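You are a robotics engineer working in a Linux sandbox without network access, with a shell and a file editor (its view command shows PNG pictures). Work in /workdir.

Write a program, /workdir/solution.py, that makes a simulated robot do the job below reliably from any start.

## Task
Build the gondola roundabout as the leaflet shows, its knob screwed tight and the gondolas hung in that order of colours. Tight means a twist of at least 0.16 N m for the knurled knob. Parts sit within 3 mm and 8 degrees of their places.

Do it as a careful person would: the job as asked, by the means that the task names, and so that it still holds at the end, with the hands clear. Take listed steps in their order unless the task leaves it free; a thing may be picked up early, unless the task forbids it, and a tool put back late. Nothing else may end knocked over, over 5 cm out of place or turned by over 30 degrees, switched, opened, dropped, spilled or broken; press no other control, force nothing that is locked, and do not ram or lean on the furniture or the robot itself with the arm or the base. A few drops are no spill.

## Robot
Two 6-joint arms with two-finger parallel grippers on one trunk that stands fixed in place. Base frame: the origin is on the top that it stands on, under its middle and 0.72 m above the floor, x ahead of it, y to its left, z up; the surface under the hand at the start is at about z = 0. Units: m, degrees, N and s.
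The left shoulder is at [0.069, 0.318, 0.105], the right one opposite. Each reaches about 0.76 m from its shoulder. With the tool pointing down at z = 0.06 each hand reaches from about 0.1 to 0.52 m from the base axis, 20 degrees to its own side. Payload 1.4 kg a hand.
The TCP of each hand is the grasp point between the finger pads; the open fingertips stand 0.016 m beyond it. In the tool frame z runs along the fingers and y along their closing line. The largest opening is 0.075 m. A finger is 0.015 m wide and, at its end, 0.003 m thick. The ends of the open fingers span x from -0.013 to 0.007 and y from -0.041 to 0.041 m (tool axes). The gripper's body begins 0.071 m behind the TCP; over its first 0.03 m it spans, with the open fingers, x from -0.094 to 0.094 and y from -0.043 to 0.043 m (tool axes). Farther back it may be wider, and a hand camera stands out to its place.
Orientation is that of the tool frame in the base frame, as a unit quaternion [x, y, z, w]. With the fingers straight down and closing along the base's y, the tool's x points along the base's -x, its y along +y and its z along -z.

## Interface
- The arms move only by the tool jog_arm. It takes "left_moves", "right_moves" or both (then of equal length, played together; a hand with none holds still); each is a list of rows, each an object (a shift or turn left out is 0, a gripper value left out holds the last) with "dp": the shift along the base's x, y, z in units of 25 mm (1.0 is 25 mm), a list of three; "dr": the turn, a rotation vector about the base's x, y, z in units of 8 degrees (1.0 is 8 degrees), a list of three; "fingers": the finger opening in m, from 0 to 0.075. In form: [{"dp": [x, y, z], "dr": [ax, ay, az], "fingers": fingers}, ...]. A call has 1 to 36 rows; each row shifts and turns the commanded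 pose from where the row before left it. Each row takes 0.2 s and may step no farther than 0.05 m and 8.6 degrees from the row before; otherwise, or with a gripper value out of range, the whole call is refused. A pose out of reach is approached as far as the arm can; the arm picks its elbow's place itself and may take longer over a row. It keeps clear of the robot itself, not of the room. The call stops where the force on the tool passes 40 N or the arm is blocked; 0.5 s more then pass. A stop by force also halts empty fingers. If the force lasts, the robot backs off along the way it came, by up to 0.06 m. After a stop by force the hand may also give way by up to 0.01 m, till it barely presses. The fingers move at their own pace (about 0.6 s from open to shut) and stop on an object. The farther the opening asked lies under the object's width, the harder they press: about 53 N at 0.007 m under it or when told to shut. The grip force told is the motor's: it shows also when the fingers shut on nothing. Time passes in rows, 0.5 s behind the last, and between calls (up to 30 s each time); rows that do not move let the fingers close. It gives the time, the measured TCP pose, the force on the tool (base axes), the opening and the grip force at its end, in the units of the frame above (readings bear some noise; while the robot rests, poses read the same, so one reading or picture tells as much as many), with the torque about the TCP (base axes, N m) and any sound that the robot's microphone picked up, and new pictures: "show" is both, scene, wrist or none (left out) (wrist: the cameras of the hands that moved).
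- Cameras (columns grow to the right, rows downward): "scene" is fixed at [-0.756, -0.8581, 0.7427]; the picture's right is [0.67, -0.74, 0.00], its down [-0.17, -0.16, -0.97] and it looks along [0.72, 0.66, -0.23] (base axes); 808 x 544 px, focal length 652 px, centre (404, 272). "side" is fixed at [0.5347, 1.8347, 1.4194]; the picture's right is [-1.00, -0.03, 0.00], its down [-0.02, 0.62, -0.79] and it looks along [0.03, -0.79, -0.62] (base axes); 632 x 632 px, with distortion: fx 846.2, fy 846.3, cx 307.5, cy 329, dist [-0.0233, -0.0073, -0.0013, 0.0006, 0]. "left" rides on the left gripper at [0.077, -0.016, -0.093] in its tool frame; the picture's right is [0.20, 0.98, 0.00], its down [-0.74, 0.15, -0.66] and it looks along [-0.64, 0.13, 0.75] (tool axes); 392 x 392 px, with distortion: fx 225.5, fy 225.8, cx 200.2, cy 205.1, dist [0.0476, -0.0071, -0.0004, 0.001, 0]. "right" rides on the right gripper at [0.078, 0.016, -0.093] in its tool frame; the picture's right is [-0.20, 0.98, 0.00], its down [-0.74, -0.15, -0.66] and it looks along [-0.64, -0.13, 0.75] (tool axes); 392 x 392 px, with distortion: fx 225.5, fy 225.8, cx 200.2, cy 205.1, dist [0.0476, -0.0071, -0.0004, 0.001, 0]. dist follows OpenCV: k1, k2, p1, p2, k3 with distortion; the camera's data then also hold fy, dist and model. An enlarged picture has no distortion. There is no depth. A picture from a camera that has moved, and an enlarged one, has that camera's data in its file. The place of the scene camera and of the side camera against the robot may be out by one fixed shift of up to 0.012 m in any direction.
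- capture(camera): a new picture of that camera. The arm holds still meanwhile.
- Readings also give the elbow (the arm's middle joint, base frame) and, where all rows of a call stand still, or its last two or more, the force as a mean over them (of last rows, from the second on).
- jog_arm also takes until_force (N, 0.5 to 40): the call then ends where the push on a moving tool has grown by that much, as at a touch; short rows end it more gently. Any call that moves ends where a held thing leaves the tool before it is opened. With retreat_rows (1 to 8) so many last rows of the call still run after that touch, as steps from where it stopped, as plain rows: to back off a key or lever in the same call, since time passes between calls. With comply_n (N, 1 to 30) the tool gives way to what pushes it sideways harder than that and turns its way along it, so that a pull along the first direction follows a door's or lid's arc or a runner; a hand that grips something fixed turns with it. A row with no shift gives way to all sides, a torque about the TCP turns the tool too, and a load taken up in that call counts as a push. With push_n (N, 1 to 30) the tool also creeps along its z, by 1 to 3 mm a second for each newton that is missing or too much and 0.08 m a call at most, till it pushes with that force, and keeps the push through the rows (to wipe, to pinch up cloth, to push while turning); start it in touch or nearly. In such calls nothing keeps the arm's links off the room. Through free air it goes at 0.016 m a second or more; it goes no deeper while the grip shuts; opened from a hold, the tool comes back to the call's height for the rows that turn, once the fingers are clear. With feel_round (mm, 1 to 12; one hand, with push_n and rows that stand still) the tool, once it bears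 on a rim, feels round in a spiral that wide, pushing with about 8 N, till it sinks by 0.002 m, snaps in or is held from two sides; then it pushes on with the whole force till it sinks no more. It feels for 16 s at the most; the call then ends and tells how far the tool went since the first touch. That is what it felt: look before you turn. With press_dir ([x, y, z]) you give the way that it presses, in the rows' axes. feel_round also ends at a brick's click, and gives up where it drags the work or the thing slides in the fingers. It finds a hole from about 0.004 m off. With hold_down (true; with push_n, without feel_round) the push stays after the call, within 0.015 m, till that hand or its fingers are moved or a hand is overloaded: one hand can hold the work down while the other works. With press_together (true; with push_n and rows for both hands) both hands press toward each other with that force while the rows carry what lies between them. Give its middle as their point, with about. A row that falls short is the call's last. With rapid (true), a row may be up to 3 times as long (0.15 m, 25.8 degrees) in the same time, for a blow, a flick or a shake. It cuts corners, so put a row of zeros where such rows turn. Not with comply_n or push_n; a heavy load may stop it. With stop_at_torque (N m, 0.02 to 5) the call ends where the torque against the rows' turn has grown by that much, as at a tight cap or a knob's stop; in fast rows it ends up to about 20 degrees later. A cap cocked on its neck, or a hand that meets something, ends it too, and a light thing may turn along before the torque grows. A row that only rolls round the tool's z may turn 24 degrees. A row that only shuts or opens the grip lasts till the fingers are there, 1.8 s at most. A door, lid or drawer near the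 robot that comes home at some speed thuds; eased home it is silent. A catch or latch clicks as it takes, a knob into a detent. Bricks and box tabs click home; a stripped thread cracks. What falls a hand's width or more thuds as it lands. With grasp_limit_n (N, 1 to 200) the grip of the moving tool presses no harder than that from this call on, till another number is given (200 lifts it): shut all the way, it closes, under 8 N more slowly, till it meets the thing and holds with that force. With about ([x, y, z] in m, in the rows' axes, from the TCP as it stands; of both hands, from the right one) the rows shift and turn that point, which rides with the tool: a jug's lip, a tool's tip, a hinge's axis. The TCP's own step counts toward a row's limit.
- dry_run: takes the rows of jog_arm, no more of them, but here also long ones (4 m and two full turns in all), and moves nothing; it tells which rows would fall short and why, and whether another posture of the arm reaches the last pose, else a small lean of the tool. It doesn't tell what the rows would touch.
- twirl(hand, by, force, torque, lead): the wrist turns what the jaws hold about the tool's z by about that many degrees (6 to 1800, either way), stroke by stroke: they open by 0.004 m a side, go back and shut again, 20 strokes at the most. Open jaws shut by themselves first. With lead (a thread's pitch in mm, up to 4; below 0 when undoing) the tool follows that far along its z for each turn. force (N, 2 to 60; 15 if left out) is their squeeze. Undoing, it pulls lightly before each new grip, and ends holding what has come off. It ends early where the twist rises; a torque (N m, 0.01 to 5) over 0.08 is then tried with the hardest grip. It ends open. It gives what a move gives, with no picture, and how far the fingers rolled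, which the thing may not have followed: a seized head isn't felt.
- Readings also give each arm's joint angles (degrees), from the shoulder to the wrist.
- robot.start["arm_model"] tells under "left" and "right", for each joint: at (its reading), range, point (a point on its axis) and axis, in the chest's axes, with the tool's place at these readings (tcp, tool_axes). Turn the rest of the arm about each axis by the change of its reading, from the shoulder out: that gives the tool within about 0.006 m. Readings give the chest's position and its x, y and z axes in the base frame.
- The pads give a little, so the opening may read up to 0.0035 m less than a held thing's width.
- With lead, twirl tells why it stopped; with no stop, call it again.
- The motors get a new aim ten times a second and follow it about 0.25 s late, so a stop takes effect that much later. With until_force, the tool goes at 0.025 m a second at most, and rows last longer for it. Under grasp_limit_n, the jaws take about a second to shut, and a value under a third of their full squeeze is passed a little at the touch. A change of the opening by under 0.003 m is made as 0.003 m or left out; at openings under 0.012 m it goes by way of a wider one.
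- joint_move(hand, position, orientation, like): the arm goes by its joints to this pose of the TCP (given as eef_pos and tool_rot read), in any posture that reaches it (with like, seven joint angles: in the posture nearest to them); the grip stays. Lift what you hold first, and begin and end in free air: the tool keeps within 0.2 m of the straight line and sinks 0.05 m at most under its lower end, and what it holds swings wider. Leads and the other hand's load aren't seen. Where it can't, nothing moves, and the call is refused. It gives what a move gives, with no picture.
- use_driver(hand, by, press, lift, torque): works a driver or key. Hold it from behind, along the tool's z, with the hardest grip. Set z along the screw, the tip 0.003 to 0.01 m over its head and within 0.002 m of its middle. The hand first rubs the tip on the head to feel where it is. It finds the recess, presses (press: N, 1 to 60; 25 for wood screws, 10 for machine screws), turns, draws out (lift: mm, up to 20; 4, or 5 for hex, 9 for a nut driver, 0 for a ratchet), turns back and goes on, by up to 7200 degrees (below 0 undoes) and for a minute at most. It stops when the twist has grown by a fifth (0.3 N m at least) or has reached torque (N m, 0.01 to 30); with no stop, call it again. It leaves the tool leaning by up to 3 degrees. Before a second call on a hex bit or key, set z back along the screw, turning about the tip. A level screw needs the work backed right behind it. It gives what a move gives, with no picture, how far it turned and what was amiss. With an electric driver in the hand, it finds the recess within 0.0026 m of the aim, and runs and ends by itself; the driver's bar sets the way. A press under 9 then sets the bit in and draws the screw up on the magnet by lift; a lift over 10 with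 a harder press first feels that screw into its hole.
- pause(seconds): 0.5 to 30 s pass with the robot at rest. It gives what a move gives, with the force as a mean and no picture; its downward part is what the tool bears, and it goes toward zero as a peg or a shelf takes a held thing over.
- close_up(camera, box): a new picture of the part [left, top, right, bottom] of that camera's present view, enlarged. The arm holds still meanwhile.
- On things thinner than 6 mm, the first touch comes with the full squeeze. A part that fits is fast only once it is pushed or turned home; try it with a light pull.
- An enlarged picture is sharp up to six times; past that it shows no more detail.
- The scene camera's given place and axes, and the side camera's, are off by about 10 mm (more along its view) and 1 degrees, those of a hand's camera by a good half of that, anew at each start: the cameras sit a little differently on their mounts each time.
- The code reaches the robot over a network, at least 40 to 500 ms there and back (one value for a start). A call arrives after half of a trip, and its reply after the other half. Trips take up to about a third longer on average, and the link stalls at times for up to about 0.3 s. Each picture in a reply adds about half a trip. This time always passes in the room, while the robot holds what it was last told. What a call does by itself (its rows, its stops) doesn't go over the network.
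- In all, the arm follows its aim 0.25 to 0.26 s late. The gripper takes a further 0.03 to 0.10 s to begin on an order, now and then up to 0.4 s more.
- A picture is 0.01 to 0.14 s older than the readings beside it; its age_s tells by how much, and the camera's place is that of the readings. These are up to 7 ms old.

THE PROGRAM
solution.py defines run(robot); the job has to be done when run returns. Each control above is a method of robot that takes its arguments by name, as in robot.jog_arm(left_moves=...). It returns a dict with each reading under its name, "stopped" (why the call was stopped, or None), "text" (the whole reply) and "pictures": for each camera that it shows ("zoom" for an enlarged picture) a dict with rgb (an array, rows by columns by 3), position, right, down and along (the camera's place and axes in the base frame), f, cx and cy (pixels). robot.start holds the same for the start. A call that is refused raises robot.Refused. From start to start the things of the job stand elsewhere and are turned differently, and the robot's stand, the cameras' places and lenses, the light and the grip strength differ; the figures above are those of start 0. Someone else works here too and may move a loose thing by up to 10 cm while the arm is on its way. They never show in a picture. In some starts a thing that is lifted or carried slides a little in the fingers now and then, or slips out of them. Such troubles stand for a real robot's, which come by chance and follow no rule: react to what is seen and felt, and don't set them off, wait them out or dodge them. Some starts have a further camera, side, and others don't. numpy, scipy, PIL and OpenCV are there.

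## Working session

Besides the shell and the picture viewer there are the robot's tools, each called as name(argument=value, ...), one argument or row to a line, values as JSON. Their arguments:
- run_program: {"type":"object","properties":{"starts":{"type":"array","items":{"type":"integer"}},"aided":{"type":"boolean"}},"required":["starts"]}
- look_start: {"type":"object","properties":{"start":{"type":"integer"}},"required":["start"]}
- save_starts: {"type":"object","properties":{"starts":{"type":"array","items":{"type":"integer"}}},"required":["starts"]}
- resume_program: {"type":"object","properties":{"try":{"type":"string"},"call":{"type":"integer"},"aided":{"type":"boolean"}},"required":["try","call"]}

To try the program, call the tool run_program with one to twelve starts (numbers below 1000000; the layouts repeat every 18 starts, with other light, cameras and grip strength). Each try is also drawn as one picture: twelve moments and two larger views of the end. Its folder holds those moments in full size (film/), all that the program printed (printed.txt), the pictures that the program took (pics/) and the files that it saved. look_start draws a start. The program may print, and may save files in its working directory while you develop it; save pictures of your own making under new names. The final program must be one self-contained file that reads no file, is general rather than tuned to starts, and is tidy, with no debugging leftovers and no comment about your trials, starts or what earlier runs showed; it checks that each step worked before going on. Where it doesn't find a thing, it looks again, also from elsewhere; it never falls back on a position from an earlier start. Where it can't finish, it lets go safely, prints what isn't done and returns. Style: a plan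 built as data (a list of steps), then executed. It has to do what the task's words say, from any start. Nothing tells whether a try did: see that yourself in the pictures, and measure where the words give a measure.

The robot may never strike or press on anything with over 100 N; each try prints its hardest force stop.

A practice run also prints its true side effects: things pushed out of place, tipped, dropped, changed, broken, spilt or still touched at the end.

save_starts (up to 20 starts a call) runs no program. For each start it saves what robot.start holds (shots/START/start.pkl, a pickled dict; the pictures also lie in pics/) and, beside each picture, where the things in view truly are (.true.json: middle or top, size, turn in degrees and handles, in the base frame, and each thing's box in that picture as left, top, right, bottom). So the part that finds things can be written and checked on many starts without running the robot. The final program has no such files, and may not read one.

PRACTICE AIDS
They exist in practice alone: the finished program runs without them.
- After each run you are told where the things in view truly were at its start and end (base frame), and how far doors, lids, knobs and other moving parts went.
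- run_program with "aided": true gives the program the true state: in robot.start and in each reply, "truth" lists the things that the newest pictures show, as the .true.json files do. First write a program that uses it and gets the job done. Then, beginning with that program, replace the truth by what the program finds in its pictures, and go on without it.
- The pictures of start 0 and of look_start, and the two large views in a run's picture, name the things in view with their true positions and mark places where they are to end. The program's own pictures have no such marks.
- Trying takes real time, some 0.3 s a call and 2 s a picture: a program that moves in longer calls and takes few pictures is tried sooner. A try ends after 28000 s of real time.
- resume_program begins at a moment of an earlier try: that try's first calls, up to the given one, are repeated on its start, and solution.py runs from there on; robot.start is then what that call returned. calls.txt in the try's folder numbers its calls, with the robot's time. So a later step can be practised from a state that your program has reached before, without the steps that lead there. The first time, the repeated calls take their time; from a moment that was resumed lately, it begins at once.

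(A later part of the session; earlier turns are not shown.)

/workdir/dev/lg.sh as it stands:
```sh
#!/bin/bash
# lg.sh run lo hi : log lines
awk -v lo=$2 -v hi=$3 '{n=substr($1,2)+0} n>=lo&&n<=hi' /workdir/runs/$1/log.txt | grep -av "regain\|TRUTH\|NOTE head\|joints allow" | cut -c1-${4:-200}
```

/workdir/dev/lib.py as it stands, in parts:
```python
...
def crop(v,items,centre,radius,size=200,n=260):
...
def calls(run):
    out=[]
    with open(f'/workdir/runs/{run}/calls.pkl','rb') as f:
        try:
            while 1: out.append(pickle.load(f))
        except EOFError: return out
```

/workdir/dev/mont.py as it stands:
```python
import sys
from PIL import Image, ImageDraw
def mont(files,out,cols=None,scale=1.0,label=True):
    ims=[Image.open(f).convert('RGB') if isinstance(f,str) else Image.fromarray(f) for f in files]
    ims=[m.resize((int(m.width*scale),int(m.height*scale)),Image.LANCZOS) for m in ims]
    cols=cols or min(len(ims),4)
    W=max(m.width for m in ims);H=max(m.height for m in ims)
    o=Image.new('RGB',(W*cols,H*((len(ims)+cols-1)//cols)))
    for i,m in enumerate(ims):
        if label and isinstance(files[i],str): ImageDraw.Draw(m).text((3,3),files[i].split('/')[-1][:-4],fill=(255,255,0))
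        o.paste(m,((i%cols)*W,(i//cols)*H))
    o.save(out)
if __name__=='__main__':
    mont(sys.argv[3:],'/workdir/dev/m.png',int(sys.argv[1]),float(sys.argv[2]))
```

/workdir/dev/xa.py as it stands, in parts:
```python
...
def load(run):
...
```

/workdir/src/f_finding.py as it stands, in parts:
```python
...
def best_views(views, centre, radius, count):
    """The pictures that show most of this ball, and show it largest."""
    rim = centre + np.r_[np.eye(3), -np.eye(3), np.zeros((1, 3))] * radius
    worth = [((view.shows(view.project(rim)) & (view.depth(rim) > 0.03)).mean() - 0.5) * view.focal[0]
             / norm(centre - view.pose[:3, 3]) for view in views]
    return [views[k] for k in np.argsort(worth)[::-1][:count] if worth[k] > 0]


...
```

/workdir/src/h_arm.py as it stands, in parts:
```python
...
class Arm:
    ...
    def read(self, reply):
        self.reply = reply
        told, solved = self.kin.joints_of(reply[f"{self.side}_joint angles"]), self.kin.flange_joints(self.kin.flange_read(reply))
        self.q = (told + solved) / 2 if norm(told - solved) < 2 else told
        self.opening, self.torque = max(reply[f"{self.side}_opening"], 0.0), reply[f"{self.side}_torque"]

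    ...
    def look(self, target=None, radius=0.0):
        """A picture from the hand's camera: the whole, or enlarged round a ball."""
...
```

run_program(
  starts=[64,66,67,70,71,57,58,59,60,69],
)

```text
start 64: the program ran to its end; ended at 3259 s after 1434 calls; force stops 0; side effects: none; picture: runs/040_start64/film.png
truly, at the start (base frame, m): roundabout base middle [0.36, 0.195, 0.098], turned -90.0 degrees; toy fir middle [0.451, 0.542, 0.044], turned -41.0 degrees; toy fir middle [0.432, 0.396, 0.044], turned -5.0 degrees; red slalom flag middle [0.465, 0.414, 0.041], turned -90.0 degrees; blue slalom flag middle [0.465, 0.346, 0.041], turned -90.0 degrees; station house middle [0.306, 0.579, 0.024], turned -151.0 degrees; station roof middle [0.28, 0.44, 0.02], turned -90.0 degrees; long mast sleeve middle [0.28, 0.355, 0.027], turned -90.0 degrees; short mast sleeve middle [0.142, -0.206, 0.012], turned 117.0 degrees; bearing ring middle [0.303, -0.211, 0.014], turned -148.0 degrees; lift wheel middle [0.4, -0.383, 0.021], turned -177.0 degrees; red gondola middle [0.154, 0.57, 0.017], turned 91.0 degrees; yellow gondola middle [0.359, -0.22, 0.046], turned -64.0 degrees; blue gondola middle [0.367, 0.359, 0.046], turned -15.0 degrees; green gondola middle [0.487, -0.197, 0.046], turned 59.0 degrees; orange gondola middle [0.58, 0.543, 0.017], turned 98.0 degrees
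truly, at the end (base frame, m): roundabout base middle [0.36, 0.195, 0.098], turned -90.0 degrees; toy fir middle [0.439, 0.116, 0.054], turned -94.0 degrees; toy fir middle [0.439, 0.273, 0.054], turned -38.0 degrees; red slalom flag middle [0.282, 0.273, 0.051], turned -91.0 degrees; blue slalom flag middle [0.282, 0.116, 0.051], turned -90.0 degrees; station house middle [0.36, 0.195, 0.046], turned 151.0 degrees; station roof middle [0.361, 0.195, 0.072], turned -133.0 degrees; long mast sleeve middle [0.361, 0.195, 0.101], turned -126.0 degrees; short mast sleeve middle [0.361, 0.195, 0.131], turned -159.0 degrees; bearing ring middle [0.361, 0.195, 0.147], turned -111.0 degrees; lift wheel middle [0.397, -0.26, 0.065], turned -143.0 degrees; red gondola middle [0.154, 0.57, 0.017], turned 91.0 degrees; yellow gondola middle [0.359, -0.22, 0.046], turned -64.0 degrees; blue gondola middle [0.367, 0.359, 0.046], turned -15.0 degrees; green gondola middle [0.487, -0.197, 0.046], turned 59.0 degrees; orange gondola middle [0.58, 0.543, 0.017], turned 98.0 degrees
SlideOnMast(name='wheel', height=142, yaw=-90): the wheel slipped out of the right hand
SlideOnMast(name='wheel', height=142, yaw=-90): the wheel is not in its place
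SlideOnMast(name='wheel', height=142, yaw=-90): the wheel is not in its place
SlideOnMast(name='wheel', height=142, yaw=-90): the wheel is not in its place
SlideOnMast(name='wheel', height=142, yaw=-90): the wheel is not in its place
SlideOnMast(name='wheel', height=142, yaw=-90): the wheel is not in its place
SlideOnMast(name='wheel', height=142, yaw=-90): the wheel is not in its place
Giving up: SlideOnMast(name='wheel', height=142, yaw=-90) failed 7 times
Not done: SlideOnMast(name='wheel', height=142, yaw=-90)
Not done: StartOnThread(name='knob', height=174.5, yaw=0)
Not done: Tighten(name='knob', height=167.5, twist=0.16)
Not done: Hang(name='blue gondola', fork=0)
Not done: Hang(name='yellow gondola', fork=1)
Not done: Hang(name='red gondola', fork=2)
Not done: Hang(name='purple gondola', fork=3)
Not done: Hang(name='orange gondola', fork=4)
Not done: Hang(name='green gondola', fork=5)

start 66: the program ran to its end; ended at 2383 s after 1313 calls; force stops 0; side effects: none; picture: runs/040_start66/film.png
truly, at the start (base frame, m): roundabout base middle [0.31, 0.145, 0.098], turned -90.0 degrees; toy fir middle [0.444, 0.513, 0.044], turned -42.0 degrees; toy fir middle [0.457, 0.295, 0.044], turned 53.0 degrees; red slalom flag middle [0.415, 0.364, 0.041], turned -90.0 degrees; blue slalom flag middle [0.415, 0.296, 0.041], turned -90.0 degrees; station house middle [0.202, 0.514, 0.024], turned 62.0 degrees; station roof middle [0.23, 0.39, 0.02], turned -90.0 degrees; long mast sleeve middle [0.23, 0.305, 0.027], turned -90.0 degrees; short mast sleeve middle [0.226, -0.288, 0.021], turned 174.0 degrees; bearing ring middle [0.255, -0.221, 0.014], turned 171.0 degrees; lift wheel middle [0.277, -0.434, 0.021], turned -137.0 degrees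; red gondola middle [0.315, 0.313, 0.046], turned 24.0 degrees; yellow gondola middle [0.305, -0.18, 0.046], turned -90.0 degrees; blue gondola middle [0.338, 0.491, 0.046], turned 42.0 degrees; green gondola middle [0.282, -0.131, 0.046], turned 89.0 degrees; orange gondola middle [0.308, 0.43, 0.046], turned 111.0 degrees
truly, at the end (base frame, m): roundabout base middle [0.31, 0.145, 0.098], turned -90.0 degrees; toy fir middle [0.388, 0.067, 0.054], turned -101.0 degrees; toy fir middle [0.389, 0.222, 0.054], turned 31.0 degrees; red slalom flag middle [0.232, 0.222, 0.051], turned -91.0 degrees; blue slalom flag middle [0.232, 0.067, 0.051], turned -92.0 degrees; station house middle [0.31, 0.145, 0.046], turned -29.0 degrees; station roof middle [0.311, 0.145, 0.072], turned -176.0 degrees; long mast sleeve middle [0.31, 0.144, 0.101], turned -148.0 degrees; short mast sleeve middle [0.311, 0.144, 0.131], turned -156.0 degrees; lift wheel middle [0.311, 0.145, 0.164], turned -30.0 degrees; red gondola middle [0.246, 0.182, 0.137], turned -8.0 degrees; yellow gondola middle [0.245, 0.106, 0.137], turned -32.0 degrees; blue gondola middle [0.312, 0.068, 0.137], turned -75.0 degrees; green gondola middle [0.379, 0.105, 0.137], turned 119.0 degrees; orange gondola middle [0.378, 0.181, 0.137], turned 99.0 degrees; purple gondola middle [0.311, 0.22, 0.137], turned 167.0 degrees
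Plug(name='fir 2', socket='far left'): the fir 2 does not go in
Plug(name='fir 2', socket='far left'): the fir 2 does not go in
Plug(name='fir 2', socket='far left'): the fir 2 does not go in
The roundabout is built.

start 67: the program ran to its end; ended at 2482 s after 1215 calls; force stops 0; side effects: none; picture: runs/040_start67/film.png
truly, at the start (base frame, m): roundabout base middle [0.31, 0.145, 0.098], turned -90.0 degrees; toy fir middle [0.468, 0.295, 0.035], turned 119.0 degrees; toy fir middle [0.364, 0.544, 0.035], turned 77.0 degrees; red slalom flag middle [0.415, 0.364, 0.041], turned -90.0 degrees; blue slalom flag middle [0.415, 0.296, 0.041], turned -90.0 degrees; station house middle [0.27, 0.495, 0.024], turned 92.0 degrees; station roof middle [0.23, 0.39, 0.02], turned -90.0 degrees; long mast sleeve middle [0.104, 0.453, 0.018], turned -176.0 degrees; short mast sleeve middle [0.242, -0.338, 0.021], turned -45.0 degrees; bearing ring middle [0.243, -0.283, 0.014], turned -162.0 degrees; lift wheel middle [0.36, -0.34, 0.021], turned -90.0 degrees; red gondola middle [0.273, 0.29, 0.046], turned 28.0 degrees; yellow gondola middle [0.279, -0.154, 0.046], turned -72.0 degrees; blue gondola middle [0.453, 0.488, 0.046], turned 148.0 degrees; green gondola middle [0.373, -0.183, 0.046], turned -68.0 degrees; orange gondola middle [0.348, 0.288, 0.046], turned 6.0 degrees
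truly, at the end (base frame, m): roundabout base middle [0.31, 0.144, 0.098], turned -90.0 degrees; toy fir middle [0.387, 0.067, 0.054], turned 75.0 degrees; toy fir middle [0.388, 0.223, 0.054], turned 30.0 degrees; red slalom flag middle [0.232, 0.222, 0.051], turned -91.0 degrees; blue slalom flag middle [0.232, 0.066, 0.051], turned -91.0 degrees; station house middle [0.31, 0.145, 0.046], turned 11.0 degrees; station roof middle [0.31, 0.145, 0.072], turned -171.0 degrees; long mast sleeve middle [0.309, 0.145, 0.101], turned 45.0 degrees; short mast sleeve middle [0.31, 0.145, 0.131], turned 54.0 degrees; bearing ring middle [0.31, 0.144, 0.147], turned -140.0 degrees; lift wheel middle [0.311, 0.145, 0.164], turned -29.0 degrees; red gondola middle [0.243, 0.18, 0.136], turned -22.0 degrees; yellow gondola middle [0.245, 0.104, 0.136], turned -10.0 degrees; blue gondola middle [0.313, 0.069, 0.137], turned 65.0 degrees; green gondola middle [0.377, 0.11, 0.137], turned -27.0 degrees; orange gondola middle [0.376, 0.184, 0.137], turned 58.0 degrees
The roundabout is built.

start 70: the program ran to its end; ended at 2393 s after 1336 calls; force stops 0; side effects: none; picture: runs/040_start70/film.png
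truly, at the start (base frame, m): roundabout base middle [0.31, 0.345, 0.098], turned -90.0 degrees; toy fir middle [0.448, 0.741, 0.035], turned 63.0 degrees; toy fir middle [0.469, 0.507, 0.035], turned -101.0 degrees; red slalom flag middle [0.415, 0.564, 0.041], turned -90.0 degrees; blue slalom flag middle [0.415, 0.496, 0.041], turned -90.0 degrees; station house middle [0.23, 0.748, 0.021], turned 41.0 degrees; station roof middle [0.23, 0.59, 0.02], turned -90.0 degrees; long mast sleeve middle [0.013, 0.541, 0.018], turned 123.0 degrees; short mast sleeve middle [0.145, -0.187, 0.012], turned 41.0 degrees; bearing ring middle [0.112, 0.0, 0.005], turned 6.0 degrees; lift wheel middle [0.295, -0.234, 0.021], turned 170.0 degrees; red gondola middle [0.459, 0.617, 0.046], turned 101.0 degrees; yellow gondola middle [0.305, 0.02, 0.046], turned -90.0 degrees; blue gondola middle [0.344, 0.698, 0.046], turned 170.0 degrees; green gondola middle [0.28, 0.071, 0.046], turned -84.0 degrees; orange gondola middle [0.358, 0.636, 0.046], turned 70.0 degrees
truly, at the end (base frame, m): roundabout base middle [0.31, 0.345, 0.098], turned -90.0 degrees; toy fir middle [0.389, 0.422, 0.054], turned 20.0 degrees; toy fir middle [0.387, 0.267, 0.054], turned -121.0 degrees; red slalom flag middle [0.232, 0.424, 0.051], turned -90.0 degrees; blue slalom flag middle [0.231, 0.268, 0.051], turned -91.0 degrees; station house middle [0.31, 0.345, 0.046], turned -37.0 degrees; station roof middle [0.309, 0.344, 0.072], turned -138.0 degrees; long mast sleeve middle [0.31, 0.344, 0.101], turned 26.0 degrees; short mast sleeve middle [0.31, 0.345, 0.131], turned 141.0 degrees; bearing ring middle [0.309, 0.345, 0.147], turned 105.0 degrees; lift wheel middle [0.311, 0.345, 0.164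], turned -155.0 degrees; red gondola middle [0.249, 0.388, 0.136], turned 38.0 degrees; yellow gondola middle [0.243, 0.311, 0.136], turned -22.0 degrees; blue gondola middle [0.304, 0.269, 0.137], turned 60.0 degrees; green gondola middle [0.374, 0.302, 0.137], turned -53.0 degrees; orange gondola middle [0.38, 0.378, 0.137], turned 54.0 degrees
The roundabout is built.

start 71: the program ran to its end; ended at 2612 s after 1422 calls; force stops 0; side effects: none; picture: runs/040_start71/film.png
truly, at the start (base frame, m): roundabout base middle [0.31, 0.345, 0.098], turned -90.0 degrees; toy fir middle [0.407, 0.647, 0.044], turned -71.0 degrees; toy fir middle [0.331, 0.499, 0.044], turned -4.0 degrees; red slalom flag middle [0.415, 0.564, 0.041], turned -90.0 degrees; blue slalom flag middle [0.415, 0.496, 0.041], turned -90.0 degrees; station house middle [0.169, 0.696, 0.021], turned 57.0 degrees; station roof middle [0.261, 0.632, 0.02], turned -166.0 degrees; long mast sleeve middle [0.241, 0.486, 0.027], turned 168.0 degrees; short mast sleeve middle [0.214, -0.227, 0.021], turned -136.0 degrees; bearing ring middle [0.018, -0.081, 0.005], turned 6.0 degrees; lift wheel middle [0.363, -0.227, 0.021], turned 83.0 degrees; red gondola middle [0.325, 0.565, 0.046], turned -90.0 degrees; yellow gondola middle [0.255, 0.04, 0.046], turned -125.0 degrees; blue gondola middle [0.536, 0.561, 0.017], turned 89.0 degrees; green gondola middle [0.22, 0.138, 0.046], turned -26.0 degrees; orange gondola middle [0.378, 0.545, 0.046], turned 176.0 degrees
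truly, at the end (base frame, m): roundabout base middle [0.31, 0.345, 0.098], turned -90.0 degrees; toy fir middle [0.388, 0.422, 0.054], turned -66.0 degrees; toy fir middle [0.387, 0.267, 0.054], turned -5.0 degrees; red slalom flag middle [0.231, 0.424, 0.051], turned -90.0 degrees; blue slalom flag middle [0.231, 0.267, 0.051], turned -92.0 degrees; station house middle [0.31, 0.345, 0.046], turned -83.0 degrees; station roof middle [0.309, 0.344, 0.072], turned 156.0 degrees; long mast sleeve middle [0.309, 0.345, 0.101], turned 100.0 degrees; short mast sleeve middle [0.31, 0.345, 0.131], turned -51.0 degrees; bearing ring middle [0.31, 0.345, 0.147], turned 134.0 degrees; lift wheel middle [0.31, 0.345, 0.164], turned 146.0 degrees; red gondola middle [0.246, 0.388, 0.137], turned -148.0 degrees; yellow gondola middle [0.241, 0.311, 0.137], turned -77.0 degrees; blue gondola middle [0.303, 0.269, 0.137], turned 87.0 degrees; green gondola middle [0.374, 0.303, 0.137], turned -11.0 degrees; orange gondola middle [0.378, 0.378, 0.137], turned 178.0 degrees
Plug(name='fir 2', socket='far left'): the fir 2 is not where it should be
The roundabout is built.

start 57: the program ran to its end; ended at 2989 s after 1648 calls; force stops 0; side effects: none; picture: runs/040_start57/film.png
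truly, at the start (base frame, m): roundabout base middle [0.26, 0.195, 0.098], turned -90.0 degrees; toy fir middle [0.42, 0.526, 0.035], turned 129.0 degrees; toy fir middle [0.33, 0.568, 0.044], turned 83.0 degrees; red slalom flag middle [0.365, 0.414, 0.041], turned -90.0 degrees; blue slalom flag middle [0.365, 0.346, 0.041], turned -90.0 degrees; station house middle [0.179, 0.554, 0.024], turned 147.0 degrees; station roof middle [0.18, 0.44, 0.02], turned -90.0 degrees; long mast sleeve middle [0.192, 0.378, 0.027], turned 113.0 degrees; short mast sleeve middle [0.2, -0.215, 0.021], turned 64.0 degrees; bearing ring middle [0.144, -0.184, 0.014], turned -103.0 degrees; lift wheel middle [0.31, -0.29, 0.021], turned -90.0 degrees; red gondola middle [0.325, 0.42, 0.046], turned -4.0 degrees; yellow gondola middle [0.059, -0.108, 0.037], turned 59.0 degrees; blue gondola middle [0.265, 0.57, 0.046], turned -117.0 degrees; green gondola middle [0.27, -0.131, 0.046], turned -23.0 degrees; orange gondola middle [0.315, 0.476, 0.046], turned -14.0 degrees
truly, at the end (base frame, m): roundabout base middle [0.259, 0.196, 0.098], turned -91.0 degrees; toy fir middle [0.339, 0.273, 0.054], turned 68.0 degrees; red slalom flag middle [0.182, 0.275, 0.051], turned -92.0 degrees; blue slalom flag middle [0.18, 0.119, 0.051], turned -91.0 degrees; station house middle [0.259, 0.195, 0.046], turned 71.0 degrees; station roof middle [0.259, 0.196, 0.072], turned -112.0 degrees; long mast sleeve middle [0.259, 0.196, 0.101], turned 27.0 degrees; short mast sleeve middle [0.26, 0.195, 0.131], turned 108.0 degrees; bearing ring middle [0.259, 0.196, 0.147], turned -55.0 degrees; lift wheel middle [0.259, 0.195, 0.164], turned 34.0 degrees; red gondola middle [0.191, 0.229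, 0.137], turned -46.0 degrees; yellow gondola middle [0.195, 0.152, 0.137], turned 159.0 degrees; blue gondola middle [0.264, 0.12, 0.137], turned 129.0 degrees; green gondola middle [0.329, 0.161, 0.137], turned 11.0 degrees; orange gondola middle [0.322, 0.237, 0.137], turned -33.0 degrees; purple gondola middle [0.254, 0.271, 0.137], turned -105.0 degrees
SlideOnMast(name='ring', height=133, yaw=0): the ring and its place are not both to be seen
SlideOnMast(name='wheel', height=142, yaw=-90): the wheel is not where it should be
SlideOnMast(name='wheel', height=142, yaw=-90): the fingers did not close on the wheel
SlideOnMast(name='wheel', height=142, yaw=-90): the wheel and its place are not both to be seen
The roundabout is built.

start 58: the program ran to its end; ended at 3105 s after 1422 calls; force stops 0; side effects: none; picture: runs/040_start58/film.png
truly, at the start (base frame, m): roundabout base middle [0.31, 0.145, 0.098], turned -90.0 degrees; toy fir middle [0.294, 0.354, 0.044], turned -117.0 degrees; toy fir middle [0.382, 0.369, 0.044], turned -87.0 degrees; red slalom flag middle [0.415, 0.364, 0.041], turned -90.0 degrees; blue slalom flag middle [0.415, 0.296, 0.041], turned -90.0 degrees; station house middle [0.23, 0.485, 0.024], turned -90.0 degrees; station roof middle [0.23, 0.39, 0.02], turned -90.0 degrees; long mast sleeve middle [0.093, 0.438, 0.018], turned -13.0 degrees; short mast sleeve middle [0.233, -0.377, 0.021], turned 133.0 degrees; bearing ring middle [0.142, -0.223, 0.005], turned 169.0 degrees; lift wheel middle [0.36, -0.34, 0.021], turned -90.0 degrees; red gondola middle [0.535, 0.494, 0.017], turned 86.0 degrees; yellow gondola middle [0.283, -0.162, 0.046], turned 57.0 degrees; blue gondola middle [0.287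, 0.515, 0.046], turned 101.0 degrees; green gondola middle [0.423, -0.18, 0.046], turned 70.0 degrees; orange gondola middle [0.376, 0.424, 0.046], turned 175.0 degrees
truly, at the end (base frame, m): roundabout base middle [0.31, 0.145, 0.098], turned -90.0 degrees; toy fir middle [0.389, 0.067, 0.054], turned -163.0 degrees; toy fir middle [0.389, 0.222, 0.054], turned -117.0 degrees; red slalom flag middle [0.232, 0.224, 0.051], turned -92.0 degrees; blue slalom flag middle [0.232, 0.067, 0.051], turned -92.0 degrees; station house middle [0.31, 0.145, 0.046], turned -166.0 degrees; station roof middle [0.31, 0.144, 0.072], turned -170.0 degrees; long mast sleeve middle [0.31, 0.145, 0.101], turned 149.0 degrees; short mast sleeve middle [0.31, 0.145, 0.131], turned -124.0 degrees; bearing ring middle [0.31, 0.145, 0.147], turned -87.0 degrees; lift wheel middle [0.311, 0.145, 0.164], turned -32.0 degrees; red gondola middle [0.246, 0.187, 0.137], turned 44.0 degrees; yellow gondola middle [0.243, 0.108, 0.136], turned 114.0 degrees; blue gondola middle [0.309, 0.069, 0.136], turned -13.0 degrees; green gondola middle [0.374, 0.104, 0.137], turned 63.0 degrees; orange gondola middle [0.379, 0.18, 0.137], turned 171.0 degrees
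Plug(name='blue flag', socket='near right'): the blue flag slipped out of the left hand
The roundabout is built.

start 59: the program ran to its end; ended at 2995 s after 1413 calls; force stops 0; side effects: none; picture: runs/040_start59/film.png
truly, at the start (base frame, m): roundabout base middle [0.26, 0.195, 0.098], turned -90.0 degrees; toy fir middle [0.49, 0.324, 0.014], turned 92.0 degrees; toy fir middle [0.311, 0.562, 0.044], turned 152.0 degrees; red slalom flag middle [0.365, 0.414, 0.041], turned -90.0 degrees; blue slalom flag middle [0.365, 0.346, 0.041], turned -90.0 degrees; station house middle [0.14, 0.552, 0.024], turned 161.0 degrees; station roof middle [0.18, 0.44, 0.02], turned -90.0 degrees; long mast sleeve middle [0.197, 0.351, 0.027], turned 7.0 degrees; short mast sleeve middle [0.201, -0.222, 0.021], turned 108.0 degrees; bearing ring middle [-0.046, -0.208, 0.005], turned -147.0 degrees; lift wheel middle [0.31, -0.29, 0.021], turned -90.0 degrees; red gondola middle [0.3, 0.448, 0.046], turned -23.0 degrees; yellow gondola middle [0.241, -0.145, 0.046], turned -126.0 degrees; blue gondola middle [0.246, 0.584, 0.046], turned -129.0 degrees; green gondola middle [0.373, -0.151, 0.046], turned -150.0 degrees; orange gondola middle [0.484, 0.378, 0.017], turned -93.0 degrees
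truly, at the end (base frame, m): roundabout base middle [0.26, 0.195, 0.098], turned -90.0 degrees; toy fir middle [0.338, 0.272, 0.054], turned 44.0 degrees; toy fir middle [0.338, 0.118, 0.054], turned 65.0 degrees; red slalom flag middle [0.182, 0.273, 0.051], turned 90.0 degrees; blue slalom flag middle [0.182, 0.117, 0.051], turned -90.0 degrees; station house middle [0.26, 0.196, 0.046], turned 64.0 degrees; station roof middle [0.26, 0.195, 0.072], turned -108.0 degrees; long mast sleeve middle [0.26, 0.195, 0.101], turned -59.0 degrees; short mast sleeve middle [0.26, 0.194, 0.131], turned 139.0 degrees; bearing ring middle [0.26, 0.194, 0.147], turned -7.0 degrees; lift wheel middle [0.261, 0.195, 0.164], turned -30.0 degrees; red gondola middle [0.194, 0.233, 0.136], turned -90.0 degrees; yellow gondola middle [0.194, 0.156, 0.136], turned -72.0 degrees; blue gondola middle [0.26, 0.12, 0.137], turned 100.0 degrees; green gondola middle [0.325, 0.157, 0.137], turned -118.0 degrees; orange gondola middle [0.326, 0.233, 0.137], turned -124.0 degrees
The roundabout is built.

start 60: the program ran to its end; ended at 2995 s after 1480 calls; force stops 0; side effects: none; picture: runs/040_start60/film.png
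truly, at the start (base frame, m): roundabout base middle [0.36, 0.295, 0.098], turned -90.0 degrees; toy fir middle [0.427, 0.644, 0.044], turned -23.0 degrees; toy fir middle [0.451, 0.559, 0.044], turned 2.0 degrees; red slalom flag middle [0.465, 0.514, 0.041], turned -90.0 degrees; blue slalom flag middle [0.465, 0.446, 0.041], turned -90.0 degrees; station house middle [0.277, 0.683, 0.024], turned 22.0 degrees; station roof middle [0.313, 0.541, 0.02], turned 82.0 degrees; long mast sleeve middle [0.307, 0.443, 0.027], turned -171.0 degrees; short mast sleeve middle [0.157, -0.154, 0.012], turned 26.0 degrees; bearing ring middle [0.261, -0.057, 0.014], turned 26.0 degrees; lift wheel middle [0.417, -0.285, 0.021], turned -100.0 degrees; red gondola middle [0.59, 0.641, 0.017], turned 88.0 degrees; yellow gondola middle [0.11, -0.007, 0.037], turned 55.0 degrees; blue gondola middle [0.328, 0.608, 0.046], turned -21.0 degrees; green gondola middle [0.451, -0.11, 0.046], turned -78.0 degrees; orange gondola middle [0.581, 0.486, 0.017], turned -85.0 degrees
truly, at the end (base frame, m): roundabout base middle [0.36, 0.295, 0.098], turned -90.0 degrees; toy fir middle [0.438, 0.216, 0.054], turned -94.0 degrees; toy fir middle [0.438, 0.373, 0.054], turned -34.0 degrees; red slalom flag middle [0.282, 0.373, 0.051], turned -90.0 degrees; blue slalom flag middle [0.283, 0.217, 0.051], turned -92.0 degrees; station house middle [0.36, 0.295, 0.046], turned -25.0 degrees; station roof middle [0.36, 0.295, 0.072], turned 30.0 degrees; long mast sleeve middle [0.36, 0.294, 0.101], turned -163.0 degrees; short mast sleeve middle [0.36, 0.295, 0.131], turned 80.0 degrees; bearing ring middle [0.361, 0.295, 0.147], turned 84.0 degrees; lift wheel middle [0.361, 0.295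, 0.164], turned 26.0 degrees; red gondola middle [0.298, 0.337, 0.137], turned -10.0 degrees; yellow gondola middle [0.293, 0.263, 0.136], turned 160.0 degrees; blue gondola middle [0.355, 0.219, 0.137], turned -126.0 degrees; green gondola middle [0.424, 0.254, 0.137], turned -57.0 degrees; orange gondola middle [0.431, 0.329, 0.137], turned -20.0 degrees
StartOnThread(name='knob', height=174.5, yaw=0): the knob slipped out of the left hand
The roundabout is built.

start 69: the program ran to its end; ended at 2586 s after 1418 calls; force stops 0; side effects: none; picture: runs/040_start69/film.png
truly, at the start (base frame, m): roundabout base middle [0.26, 0.145, 0.098], turned -90.0 degrees; toy fir middle [0.287, 0.453, 0.044], turned 168.0 degrees; toy fir middle [0.416, 0.359, 0.035], turned -139.0 degrees; red slalom flag middle [0.365, 0.364, 0.041], turned -90.0 degrees; blue slalom flag middle [0.365, 0.296, 0.041], turned -90.0 degrees; station house middle [0.153, 0.53, 0.024], turned 10.0 degrees; station roof middle [0.18, 0.39, 0.02], turned -90.0 degrees; long mast sleeve middle [0.213, 0.289, 0.027], turned -97.0 degrees; short mast sleeve middle [0.203, -0.191, 0.021], turned 110.0 degrees; bearing ring middle [0.146, -0.294, 0.014], turned 82.0 degrees; lift wheel middle [0.31, -0.34, 0.021], turned -90.0 degrees; red gondola middle [0.275, 0.365, 0.046], turned -90.0 degrees; yellow gondola middle [0.255, -0.18, 0.046], turned -90.0 degrees; blue gondola middle [0.364, 0.532, 0.046], turned 148.0 degrees; green gondola middle [0.192, -0.126, 0.046], turned -84.0 degrees; orange gondola middle [0.488, 0.3, 0.017], turned -84.0 degrees
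truly, at the end (base frame, m): roundabout base middle [0.26, 0.145, 0.098], turned -90.0 degrees; toy fir middle [0.338, 0.222, 0.054], turned 122.0 degrees; toy fir middle [0.337, 0.067, 0.054], turned -169.0 degrees; red slalom flag middle [0.183, 0.222, 0.051], turned -91.0 degrees; blue slalom flag middle [0.182, 0.066, 0.051], turned -90.0 degrees; station house middle [0.26, 0.145, 0.046], turned -97.0 degrees; station roof middle [0.261, 0.144, 0.072], turned 168.0 degrees; long mast sleeve middle [0.26, 0.145, 0.101], turned -173.0 degrees; short mast sleeve middle [0.26, 0.144, 0.131], turned 147.0 degrees; bearing ring middle [0.26, 0.145, 0.147], turned 107.0 degrees; lift wheel middle [0.261, 0.145, 0.164], turned -94.0 degrees; red gondola middle [0.197, 0.187, 0.137], turned -159.0 degrees; yellow gondola middle [0.194, 0.111, 0.137], turned -38.0 degrees; blue gondola middle [0.257, 0.071, 0.137], turned 36.0 degrees; green gondola middle [0.325, 0.104, 0.137], turned -43.0 degrees; orange gondola middle [0.328, 0.179, 0.137], turned -35.0 degrees
Hang(name='orange gondola', fork=4): the orange gondola is not where it should be
The roundabout is built.
```

```bash
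cd /workdir; ls runs/040_start64 | tail -30 | tr '\n' ' '; ls runs/040_start64/film runs/040_start64/pics | head -30 | tr '\n' ' '; grep -n "wheel" runs/040_start64/log.txt | cut -c1-170 | head -50
```

```text
k0501_sight_wheel.pkl k0509_step.pkl k0664_inspect_wheel.pkl k0671_inspect_wheel.pkl k0679_inspect_wheel.pkl k0679_step.pkl k0819_inspect_wheel.pkl k0826_inspect_wheel.pkl k0833_inspect_wheel.pkl k0833_step.pkl k0962_inspect_wheel.pkl k0969_inspect_wheel.pkl k0975_inspect_wheel.pkl k0975_step.pkl k1104_inspect_wheel.pkl k1110_inspect_wheel.pkl k1117_inspect_wheel.pkl k1117_step.pkl k1261_inspect_wheel.pkl k1267_inspect_wheel.pkl k1274_inspect_wheel.pkl k1274_step.pkl k1415_inspect_wheel.pkl k1421_inspect_wheel.pkl k1428_inspect_wheel.pkl k1434_end.pkl log.txt pics printed.txt solution.py runs/040_start64/film: 00_0s.png 01_82s.png 02_145s.png 03_305s.png 04_506s.png 05_864s.png 06_1069s.png 07_1467s.png 08_1811s.png 09_2488s.png 10_2910s.png 11_3259s.png  runs/040_start64/pics: 000_left.json 000_left.png 000_right.json 000_right.png 000_scene.json 000_scene.png 000_side.json 000_side.png 003_left.json 003_left.png 007_right.json 007_right.png 012_left.json 012_left.png 017_left.json 53:[138 t319 c38] doubt wheel 0.274 [ 0.406 -0.385  0.016]
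57:[149 t366 c39] found wheel (np.float64(0.28), array([ 0.405, -0.384,  0.01 ]), np.float64(0.0))
249:[497 t970 c70] ===== SlideOnMast(name='wheel', height=142, yaw=-90) 0
250:[497 t970 c71] carry wheel right grip 0 tilt 18 cost 7.665 0.747 (array([ 0.29 , -0.05 ,  0.009]), array([0., 0., 1.]))
252:[501 t980 c71] sight wheel 0.423 0.46 0.895 0.853 [-1.17, 0.98, -0.45] mm [0.17, -0.05, -1.16] deg
260:[509 t994 c71] TROUBLE the wheel slipped out of the right hand
261:[509 t994 c71] ===== SlideOnMast(name='wheel', height=142, yaw=-90) 1
300:[598 t1202 c90] found wheel None
319:[658 t1355 c104] found wheel None
322:[664 t1378 c105] inspect wheel 0.05 0.883 0.636 [0. 0. 0.] [np.float64(-0.52), np.float64(-0.4)]
325:[671 t1394 c107] inspect wheel 0.061 0.897 1.083 [0. 0. 0.] [np.float64(-0.33), np.float64(-0.33)]
328:[679 t1412 c109] inspect wheel 0.026 0.86 0.925 [0. 0. 0.] [np.float64(-0.44), np.float64(-0.64)]
329:[679 t1412 c109] TROUBLE the wheel is not in its place
330:[679 t1412 c109] ===== SlideOnMast(name='wheel', height=142, yaw=-90) 2
364:[752 t1576 c124] found wheel None
383:[813 t1717 c138] found wheel None
386:[819 t1744 c140] inspect wheel 0.043 0.762 0.775 [-0. -0.  0.] [np.float64(-0.42), np.float64(-0.39)]
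389:[826 t1762 c141] inspect wheel 0.048 0.867 1.667 [-0.  0. -0.] [np.float64(-0.39), np.float64(-0.23)]
392:[833 t1783 c143] inspect wheel 0.023 0.901 1.086 [ 0. -0.  0.] [np.float64(-0.53), np.float64(-0.54)]
393:[833 t1783 c143] TROUBLE the wheel is not in its place
394:[833 t1783 c143] ===== SlideOnMast(name='wheel', height=142, yaw=-90) 3
424:[897 t1936 c157] found wheel None
443:[956 t2074 c171] found wheel None
446:[962 t2097 c172] inspect wheel 0.044 0.695 1.171 [0. 0. 0.] [np.float64(-0.32), np.float64(-0.12)]
449:[969 t2108 c174] inspect wheel 0.041 0.851 1.153 [0. 0. 0.] [np.float64(-0.23), np.float64(-0.1)]
452:[975 t2124 c175] inspect wheel 0.036 0.808 0.998 [-0.  0.  0.] [np.float64(-0.3), np.float64(-0.32)]
453:[975 t2124 c175] TROUBLE the wheel is not in its place
454:[975 t2124 c175] ===== SlideOnMast(name='wheel', height=142, yaw=-90) 4
484:[1040 t2277 c191] found wheel None
503:[1098 t2415 c203] found wheel None
506:[1104 t2438 c205] inspect wheel 0.04 0.828 0.539 [ 0.  0. -0.] [np.float64(-0.6), np.float64(-0.49)]
509:[1110 t2447 c206] inspect wheel 0.053 0.832 0.97 [ 0.  0. -0.] [np.float64(-0.42), np.float64(-0.21)]
512:[1117 t2469 c208] inspect wheel 0.033 0.884 1.651 [ 0.  0. -0.] [np.float64(-0.31), np.float64(-0.8)]
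513:[1117 t2469 c208] TROUBLE the wheel is not in its place
514:[1117 t2469 c208] ===== SlideOnMast(name='wheel', height=142, yaw=-90) 5
549:[1196 t2668 c228] found wheel None
568:[1255 t2811 c243] found wheel None
571:[1261 t2832 c245] inspect wheel 0.035 0.901 0.694 [-0. -0.  0.] [np.float64(-0.46), np.float64(-0.72)]
574:[1267 t2847 c247] inspect wheel 0.033 0.909 1.258 [ 0. -0.  0.] [np.float64(-0.48), np.float64(-0.4)]
577:[1274 t2862 c248] inspect wheel 0.041 0.89 0.799 [-0.  0.  0.] [np.float64(-0.4), np.float64(-0.33)]
578:[1274 t2862 c248] TROUBLE the wheel is not in its place
579:[1274 t2862 c248] ===== SlideOnMast(name='wheel', height=142, yaw=-90) 6
614:[1349 t3047 c268] found wheel None
633:[1409 t3190 c282] found wheel None
636:[1415 t3217 c284] inspect wheel 0.037 0.892 0.998 [0. 0. 0.] [np.float64(-0.44), np.float64(-0.82)]
639:[1421 t3228 c285] inspect wheel 0.035 0.785 0.693 [0. 0. 0.] [np.float64(-0.31), np.float64(-0.85)]
642:[1428 t3243 c287] inspect wheel 0.092 0.787 0.927 [ 0. -0. -0.] [np.float64(-0.49), np.float64(0.0)]
643:[1428 t3243 c287] TROUBLE the wheel is not in its place
```

View /workdir/runs/040_start64/film.png

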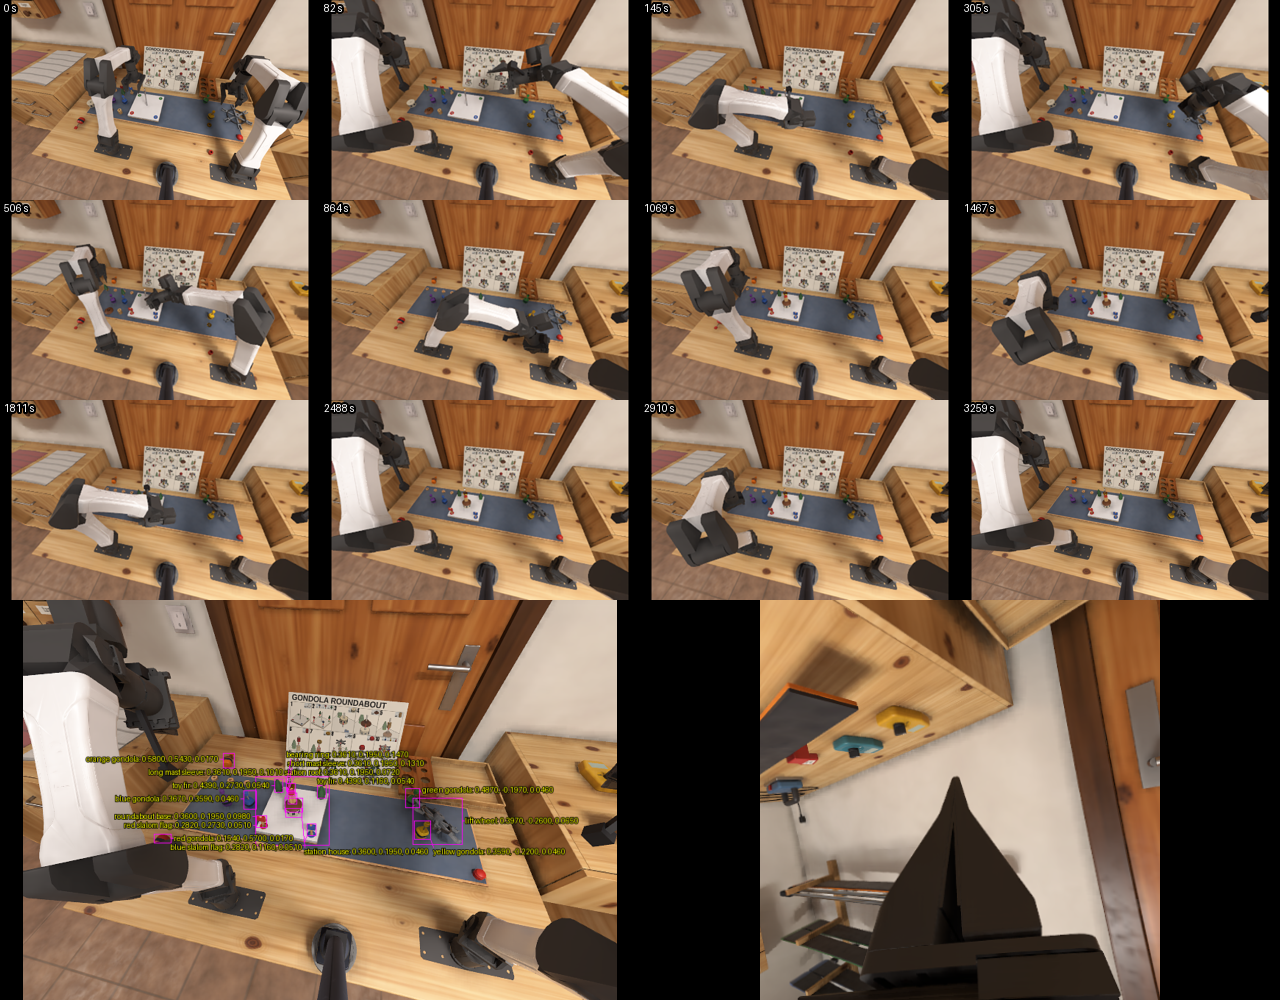

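```bash
cd /workdir/dev; cat ../runs/040_start64/pics/017_left.json | head -c 600; echo; sed -n 64,151p ../src/b_views.py; ./lg.sh 040_start64 509 600 150 | grep -v regain
```

```text
{"position": [0.199, 0.1887, 0.4474], "right": [-0.7801, -0.4551, -0.4294], "down": [-0.4996, 0.8662, -0.0104], "along": [0.3767, 0.2065, -0.9031], "f": 225.5, "cx": 200.2, "cy": 205.1, "fy": 225.8, "dist": [0.0476, -0.0071, -0.0004, 0.001, 0], "model": "radial", "age_s": 0.05}
# ---------------------------------------------------------------- pictures

class View:
    """A picture with its camera. Hand cameras are placed by the calibrated kinematics."""

    def __init__(self, picture, kin=None, opening=0.0):
        self.rgb = np.ascontiguousarray(picture["rgb"], np.uint8)
        self.size = np.array(self.rgb.shape[1::-1])
        self.focal = np.array([picture["f"], picture.get("fy", picture["f"])])
        self.centre = np.array([picture["cx"], picture["cy"]]) - 0.5
        self.dist = np.array(picture["dist"], float) if "dist" in picture else None
        self.kin, self.opening = kin, opening
        self.pose = camera_pose(picture)
        self.clear = np.ones(self.rgb.shape[:2], np.uint8)
        if kin:
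            self.q = kin.flange_joints(self.pose @ inverse(kin.told_mount))
            self.place()

    def place(self):
        self.pose = self.kin.camera(self.q)
        self.tool = self.pose @ inverse(self.kin.camera_in_tool)

    def hide(self, blocks, margin):
        """Marks what these convex blocks cover, and margin pixels round it, as not to be used."""
        covered = np.zeros_like(self.clear)
        for corners in blocks:
            if self.depth(corners).min() > 0.01:
                outline = np.clip(self.project(corners), -20000, 20000).round().astype(np.int32)
                cv2.fillConvexPoly(covered, cv2.convexHull(outline), 1)
        self.clear[cv2.distanceTransform(1 - covered, cv2.DIST_L2, 3) <= margin] = 0

    def hide_balls(self, some_balls):
        for ball in some_balls[self.depth(some_balls[:, :3]) > 0.03]:
            across = np.cross(unit(ball[:3] - self.pose[:3, 3]), heading(np.arange(0, 360, 30)) @ self.pose[:3, :3].T)
            outline = np.clip(self.project(ball[:3] + unit(across) * (ball[3] + 3 * MM)), -20000, 20000)
            cv2.fillConvexPoly(self.clear, cv2.convexHull(outline.round().astype(np.int32)), 0)

    def hide_own_gripper(self, margin):
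        """margin is in metres at the fingertips."""
        self.clear[:] = 1
        self.hide([apply(self.tool, block) for block in gripper_blocks(self.opening)],
                  margin / 0.12 * self.focal[0])

    def depth(self, points):
        return (np.asarray(points, float) - self.pose[:3, 3]) @ self.pose[:3, 2]

    def project(self, points):
        local = (np.asarray(points, float) - self.pose[:3, 3]) @ self.pose[:3, :3]
        flat = local[..., :2] / np.maximum(local[..., 2:], 1e-4)
        if self.dist is not None:
            k1, k2, p1, p2 = self.dist[:4]
            near = np.clip(flat, -1.2, 1.2)
            x, y = near[..., 0], near[..., 1]
            r2 = x * x + y * y
            flat = flat * (1 + k1 * r2 + k2 * r2 * r2)[..., None] + np.stack(
                [2 * p1 * x * y + p2 * (r2 + 2 * x * x), p1 * (r2 + 2 * y * y) + 2 * p2 * x * y], -1)
        return flat * self.focal + self.centre

    def local_rays(self, pixels):
        flat = (np.reshape(pixels, (-1, 2)).astype(float) - self.centre) / self.focal
        if self.dist is not None:
            flat = cv2.undistortPoints(flat[:, None], np.eye(3), self.dist)[:, 0]
        return unit(np.c_[flat, np.ones(len(flat))])

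    def on_level(self, pixels, height):
        """Where the rays of these pixels meet a level plane."""
        rays = self.local_rays(pixels) @ self.pose[:3, :3].T
        return self.pose[:3, 3] + rays * ((height - self.pose[2, 3]) / np.minimum(rays[:, 2:], -1e-3))

    def shows(self, pixels, border=1):
        inside = ((pixels >= border) & (pixels <= self.size - 1 - border)).all(-1)
        index = np.clip(pixels, 0, self.size - 1).round().astype(int)
        return inside & (self.clear[index[..., 1], index[..., 0]] > 0)

    def scale(self, point):
        """Pixels per metre at a point."""
        return self.focal[0] / max(self.depth(point), 0.02)


def sample(image, pixels):
    """Interpolated values of an image at an array of pixel positions."""
    flat = np.reshape(pixels, (-1, 2)).astype(np.float32)
    width = 1024
    grid = np.resize(flat, (-(-len(flat) // width), width, 2))
    values = cv2.remap(image, grid, None, cv2.INTER_LINEAR, borderMode=cv2.BORDER_REPLICATE)
    return values.reshape(grid.shape[0] * width, -1)[:len(flat)].reshape(pixels.shape[:-1] + image.shape[2:])


[509 t994 c71] TROUBLE the wheel slipped out of the right hand
[509 t994 c71] ===== SlideOnMast(name='wheel', height=142, yaw=-90) 1
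[576 t1150 c74] stock base 0.684 [0.45, -0.72, 0.03] mm [0.0, -0.04, -0.15] deg
[576 t1150 c74] stock knob 0.427 [1.45, -2.0, -2.91] mm [-0.08, 0.06, -0.0] deg
[576 t1150 c74] stock blue gondola 0.619 [0.82, -0.06, -1.18] mm [-0.39, 0.09, -0.0] deg
[576 t1150 c74] stock yellow gondola 0.217 [-0.45, -0.39, 1.39] mm [-0.04, -0.19, 0.0] deg
[576 t1150 c75] stock red gondola 0.683 [-0.21, 0.8, -0.21] mm [-0.0, 0.13, 0.4] deg
[576 t1150 c75] stock purple gondola 0.664 [0.33, 0.39, -0.27] mm [-0.29, 0.08, 0.0] deg
[576 t1150 c75] stock orange gondola 0.51 [0.59, 1.96, 0.07] mm [-0.01, -0.58, -2.75] deg
[576 t1150 c75] stock green gondola 0.283 [2.21, 0.61, -3.46] mm [-0.19, -0.33, -0.0] deg
[576 t1150 c76] doubt yellow gondola 0.235 [ 0.362 -0.216  0.037]
[587 t1175 c77] found yellow gondola (np.float64(0.33), array([ 0.362, -0.22 ,  0.01 ]), np.float64(1.0))
[587 t1175 c80] doubt green gondola 0.334 [ 0.495 -0.195  0.032]
[598 t1202 c81] found green gondola (np.float64(0.44), array([ 0.492, -0.195,  0.005]), np.float64(0.0))
[598 t1202 c90] found wheel None
```

```bash
cd /workdir/dev; cat >> lib.py <<'E'
def pics(run,lo,hi,B):
    out=[];R={};last=None
    for n,fn,k,r,aims in calls(run):
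        if 'left_joint angles' in r: last=r
        R[n]=(fn,last)
    for f in sorted(glob.glob(f'/workdir/runs/{run}/pics/*_[lr]*t.json'),key=lambda f:int(f.split('/')[-1].split('_')[0])):
        n,side=f.split('/')[-1][:-5].split('_');n=int(n)
        if lo<=n<=hi and R.get(n,[0])[0]=='capture':
            p=json.load(open(f));p['rgb']=cv2.imread(f[:-4]+'png')[...,::-1]
            for a in B.arms:a.read(R[n][1])
            arm=B.arms[side=='right'];arm.robot=type('R',(),dict(capture=lambda s,camera:dict(pictures={camera:p})))();v=arm.look();v.n=n;arm.robot=None;out.append(v)
    return out
E
cat > t57.py <<'E'
from lib import *
B=load('../runs/040_start64/k0509_step.pkl');V=pics('040_start64',509,660,B);print([v.n for v in V])
c=np.array([.397,-.26,.065]);W=best_views(V,c,.09,10)
cv2.imwrite('m.png',np.vstack([np.hstack([crop(v,[],c,.12,320) for v in W[i:i+5]]) for i in (0,5)])[...,::-1]);print([v.n for v in W])
E
python t57.py
```

```text
[579, 601, 609, 642]Traceback (most recent call last):
  File "/workdir/dev/t57.py", line 4, in <module>
    cv2.imwrite('m.png',np.vstack([np.hstack([crop(v,[],c,.12,320) for v in W[i:i+5]]) for i in (0,5)])[...,::-1]);print([v.n for v in W])
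                                   ~~~~~~~~~^^^^^^^^^^^^^^^^^^^^^^^^^^^^^^^^^^^^^^^^^^
    return _nx.concatenate(arrs, 1, dtype=dtype, casting=casting)
           ~~~~~~~~~~~~~~~^^^^^^^^^^^^^^^^^^^^^^^^^^^^^^^^^^^^^^^
ValueError: need at least one array to concatenate
```

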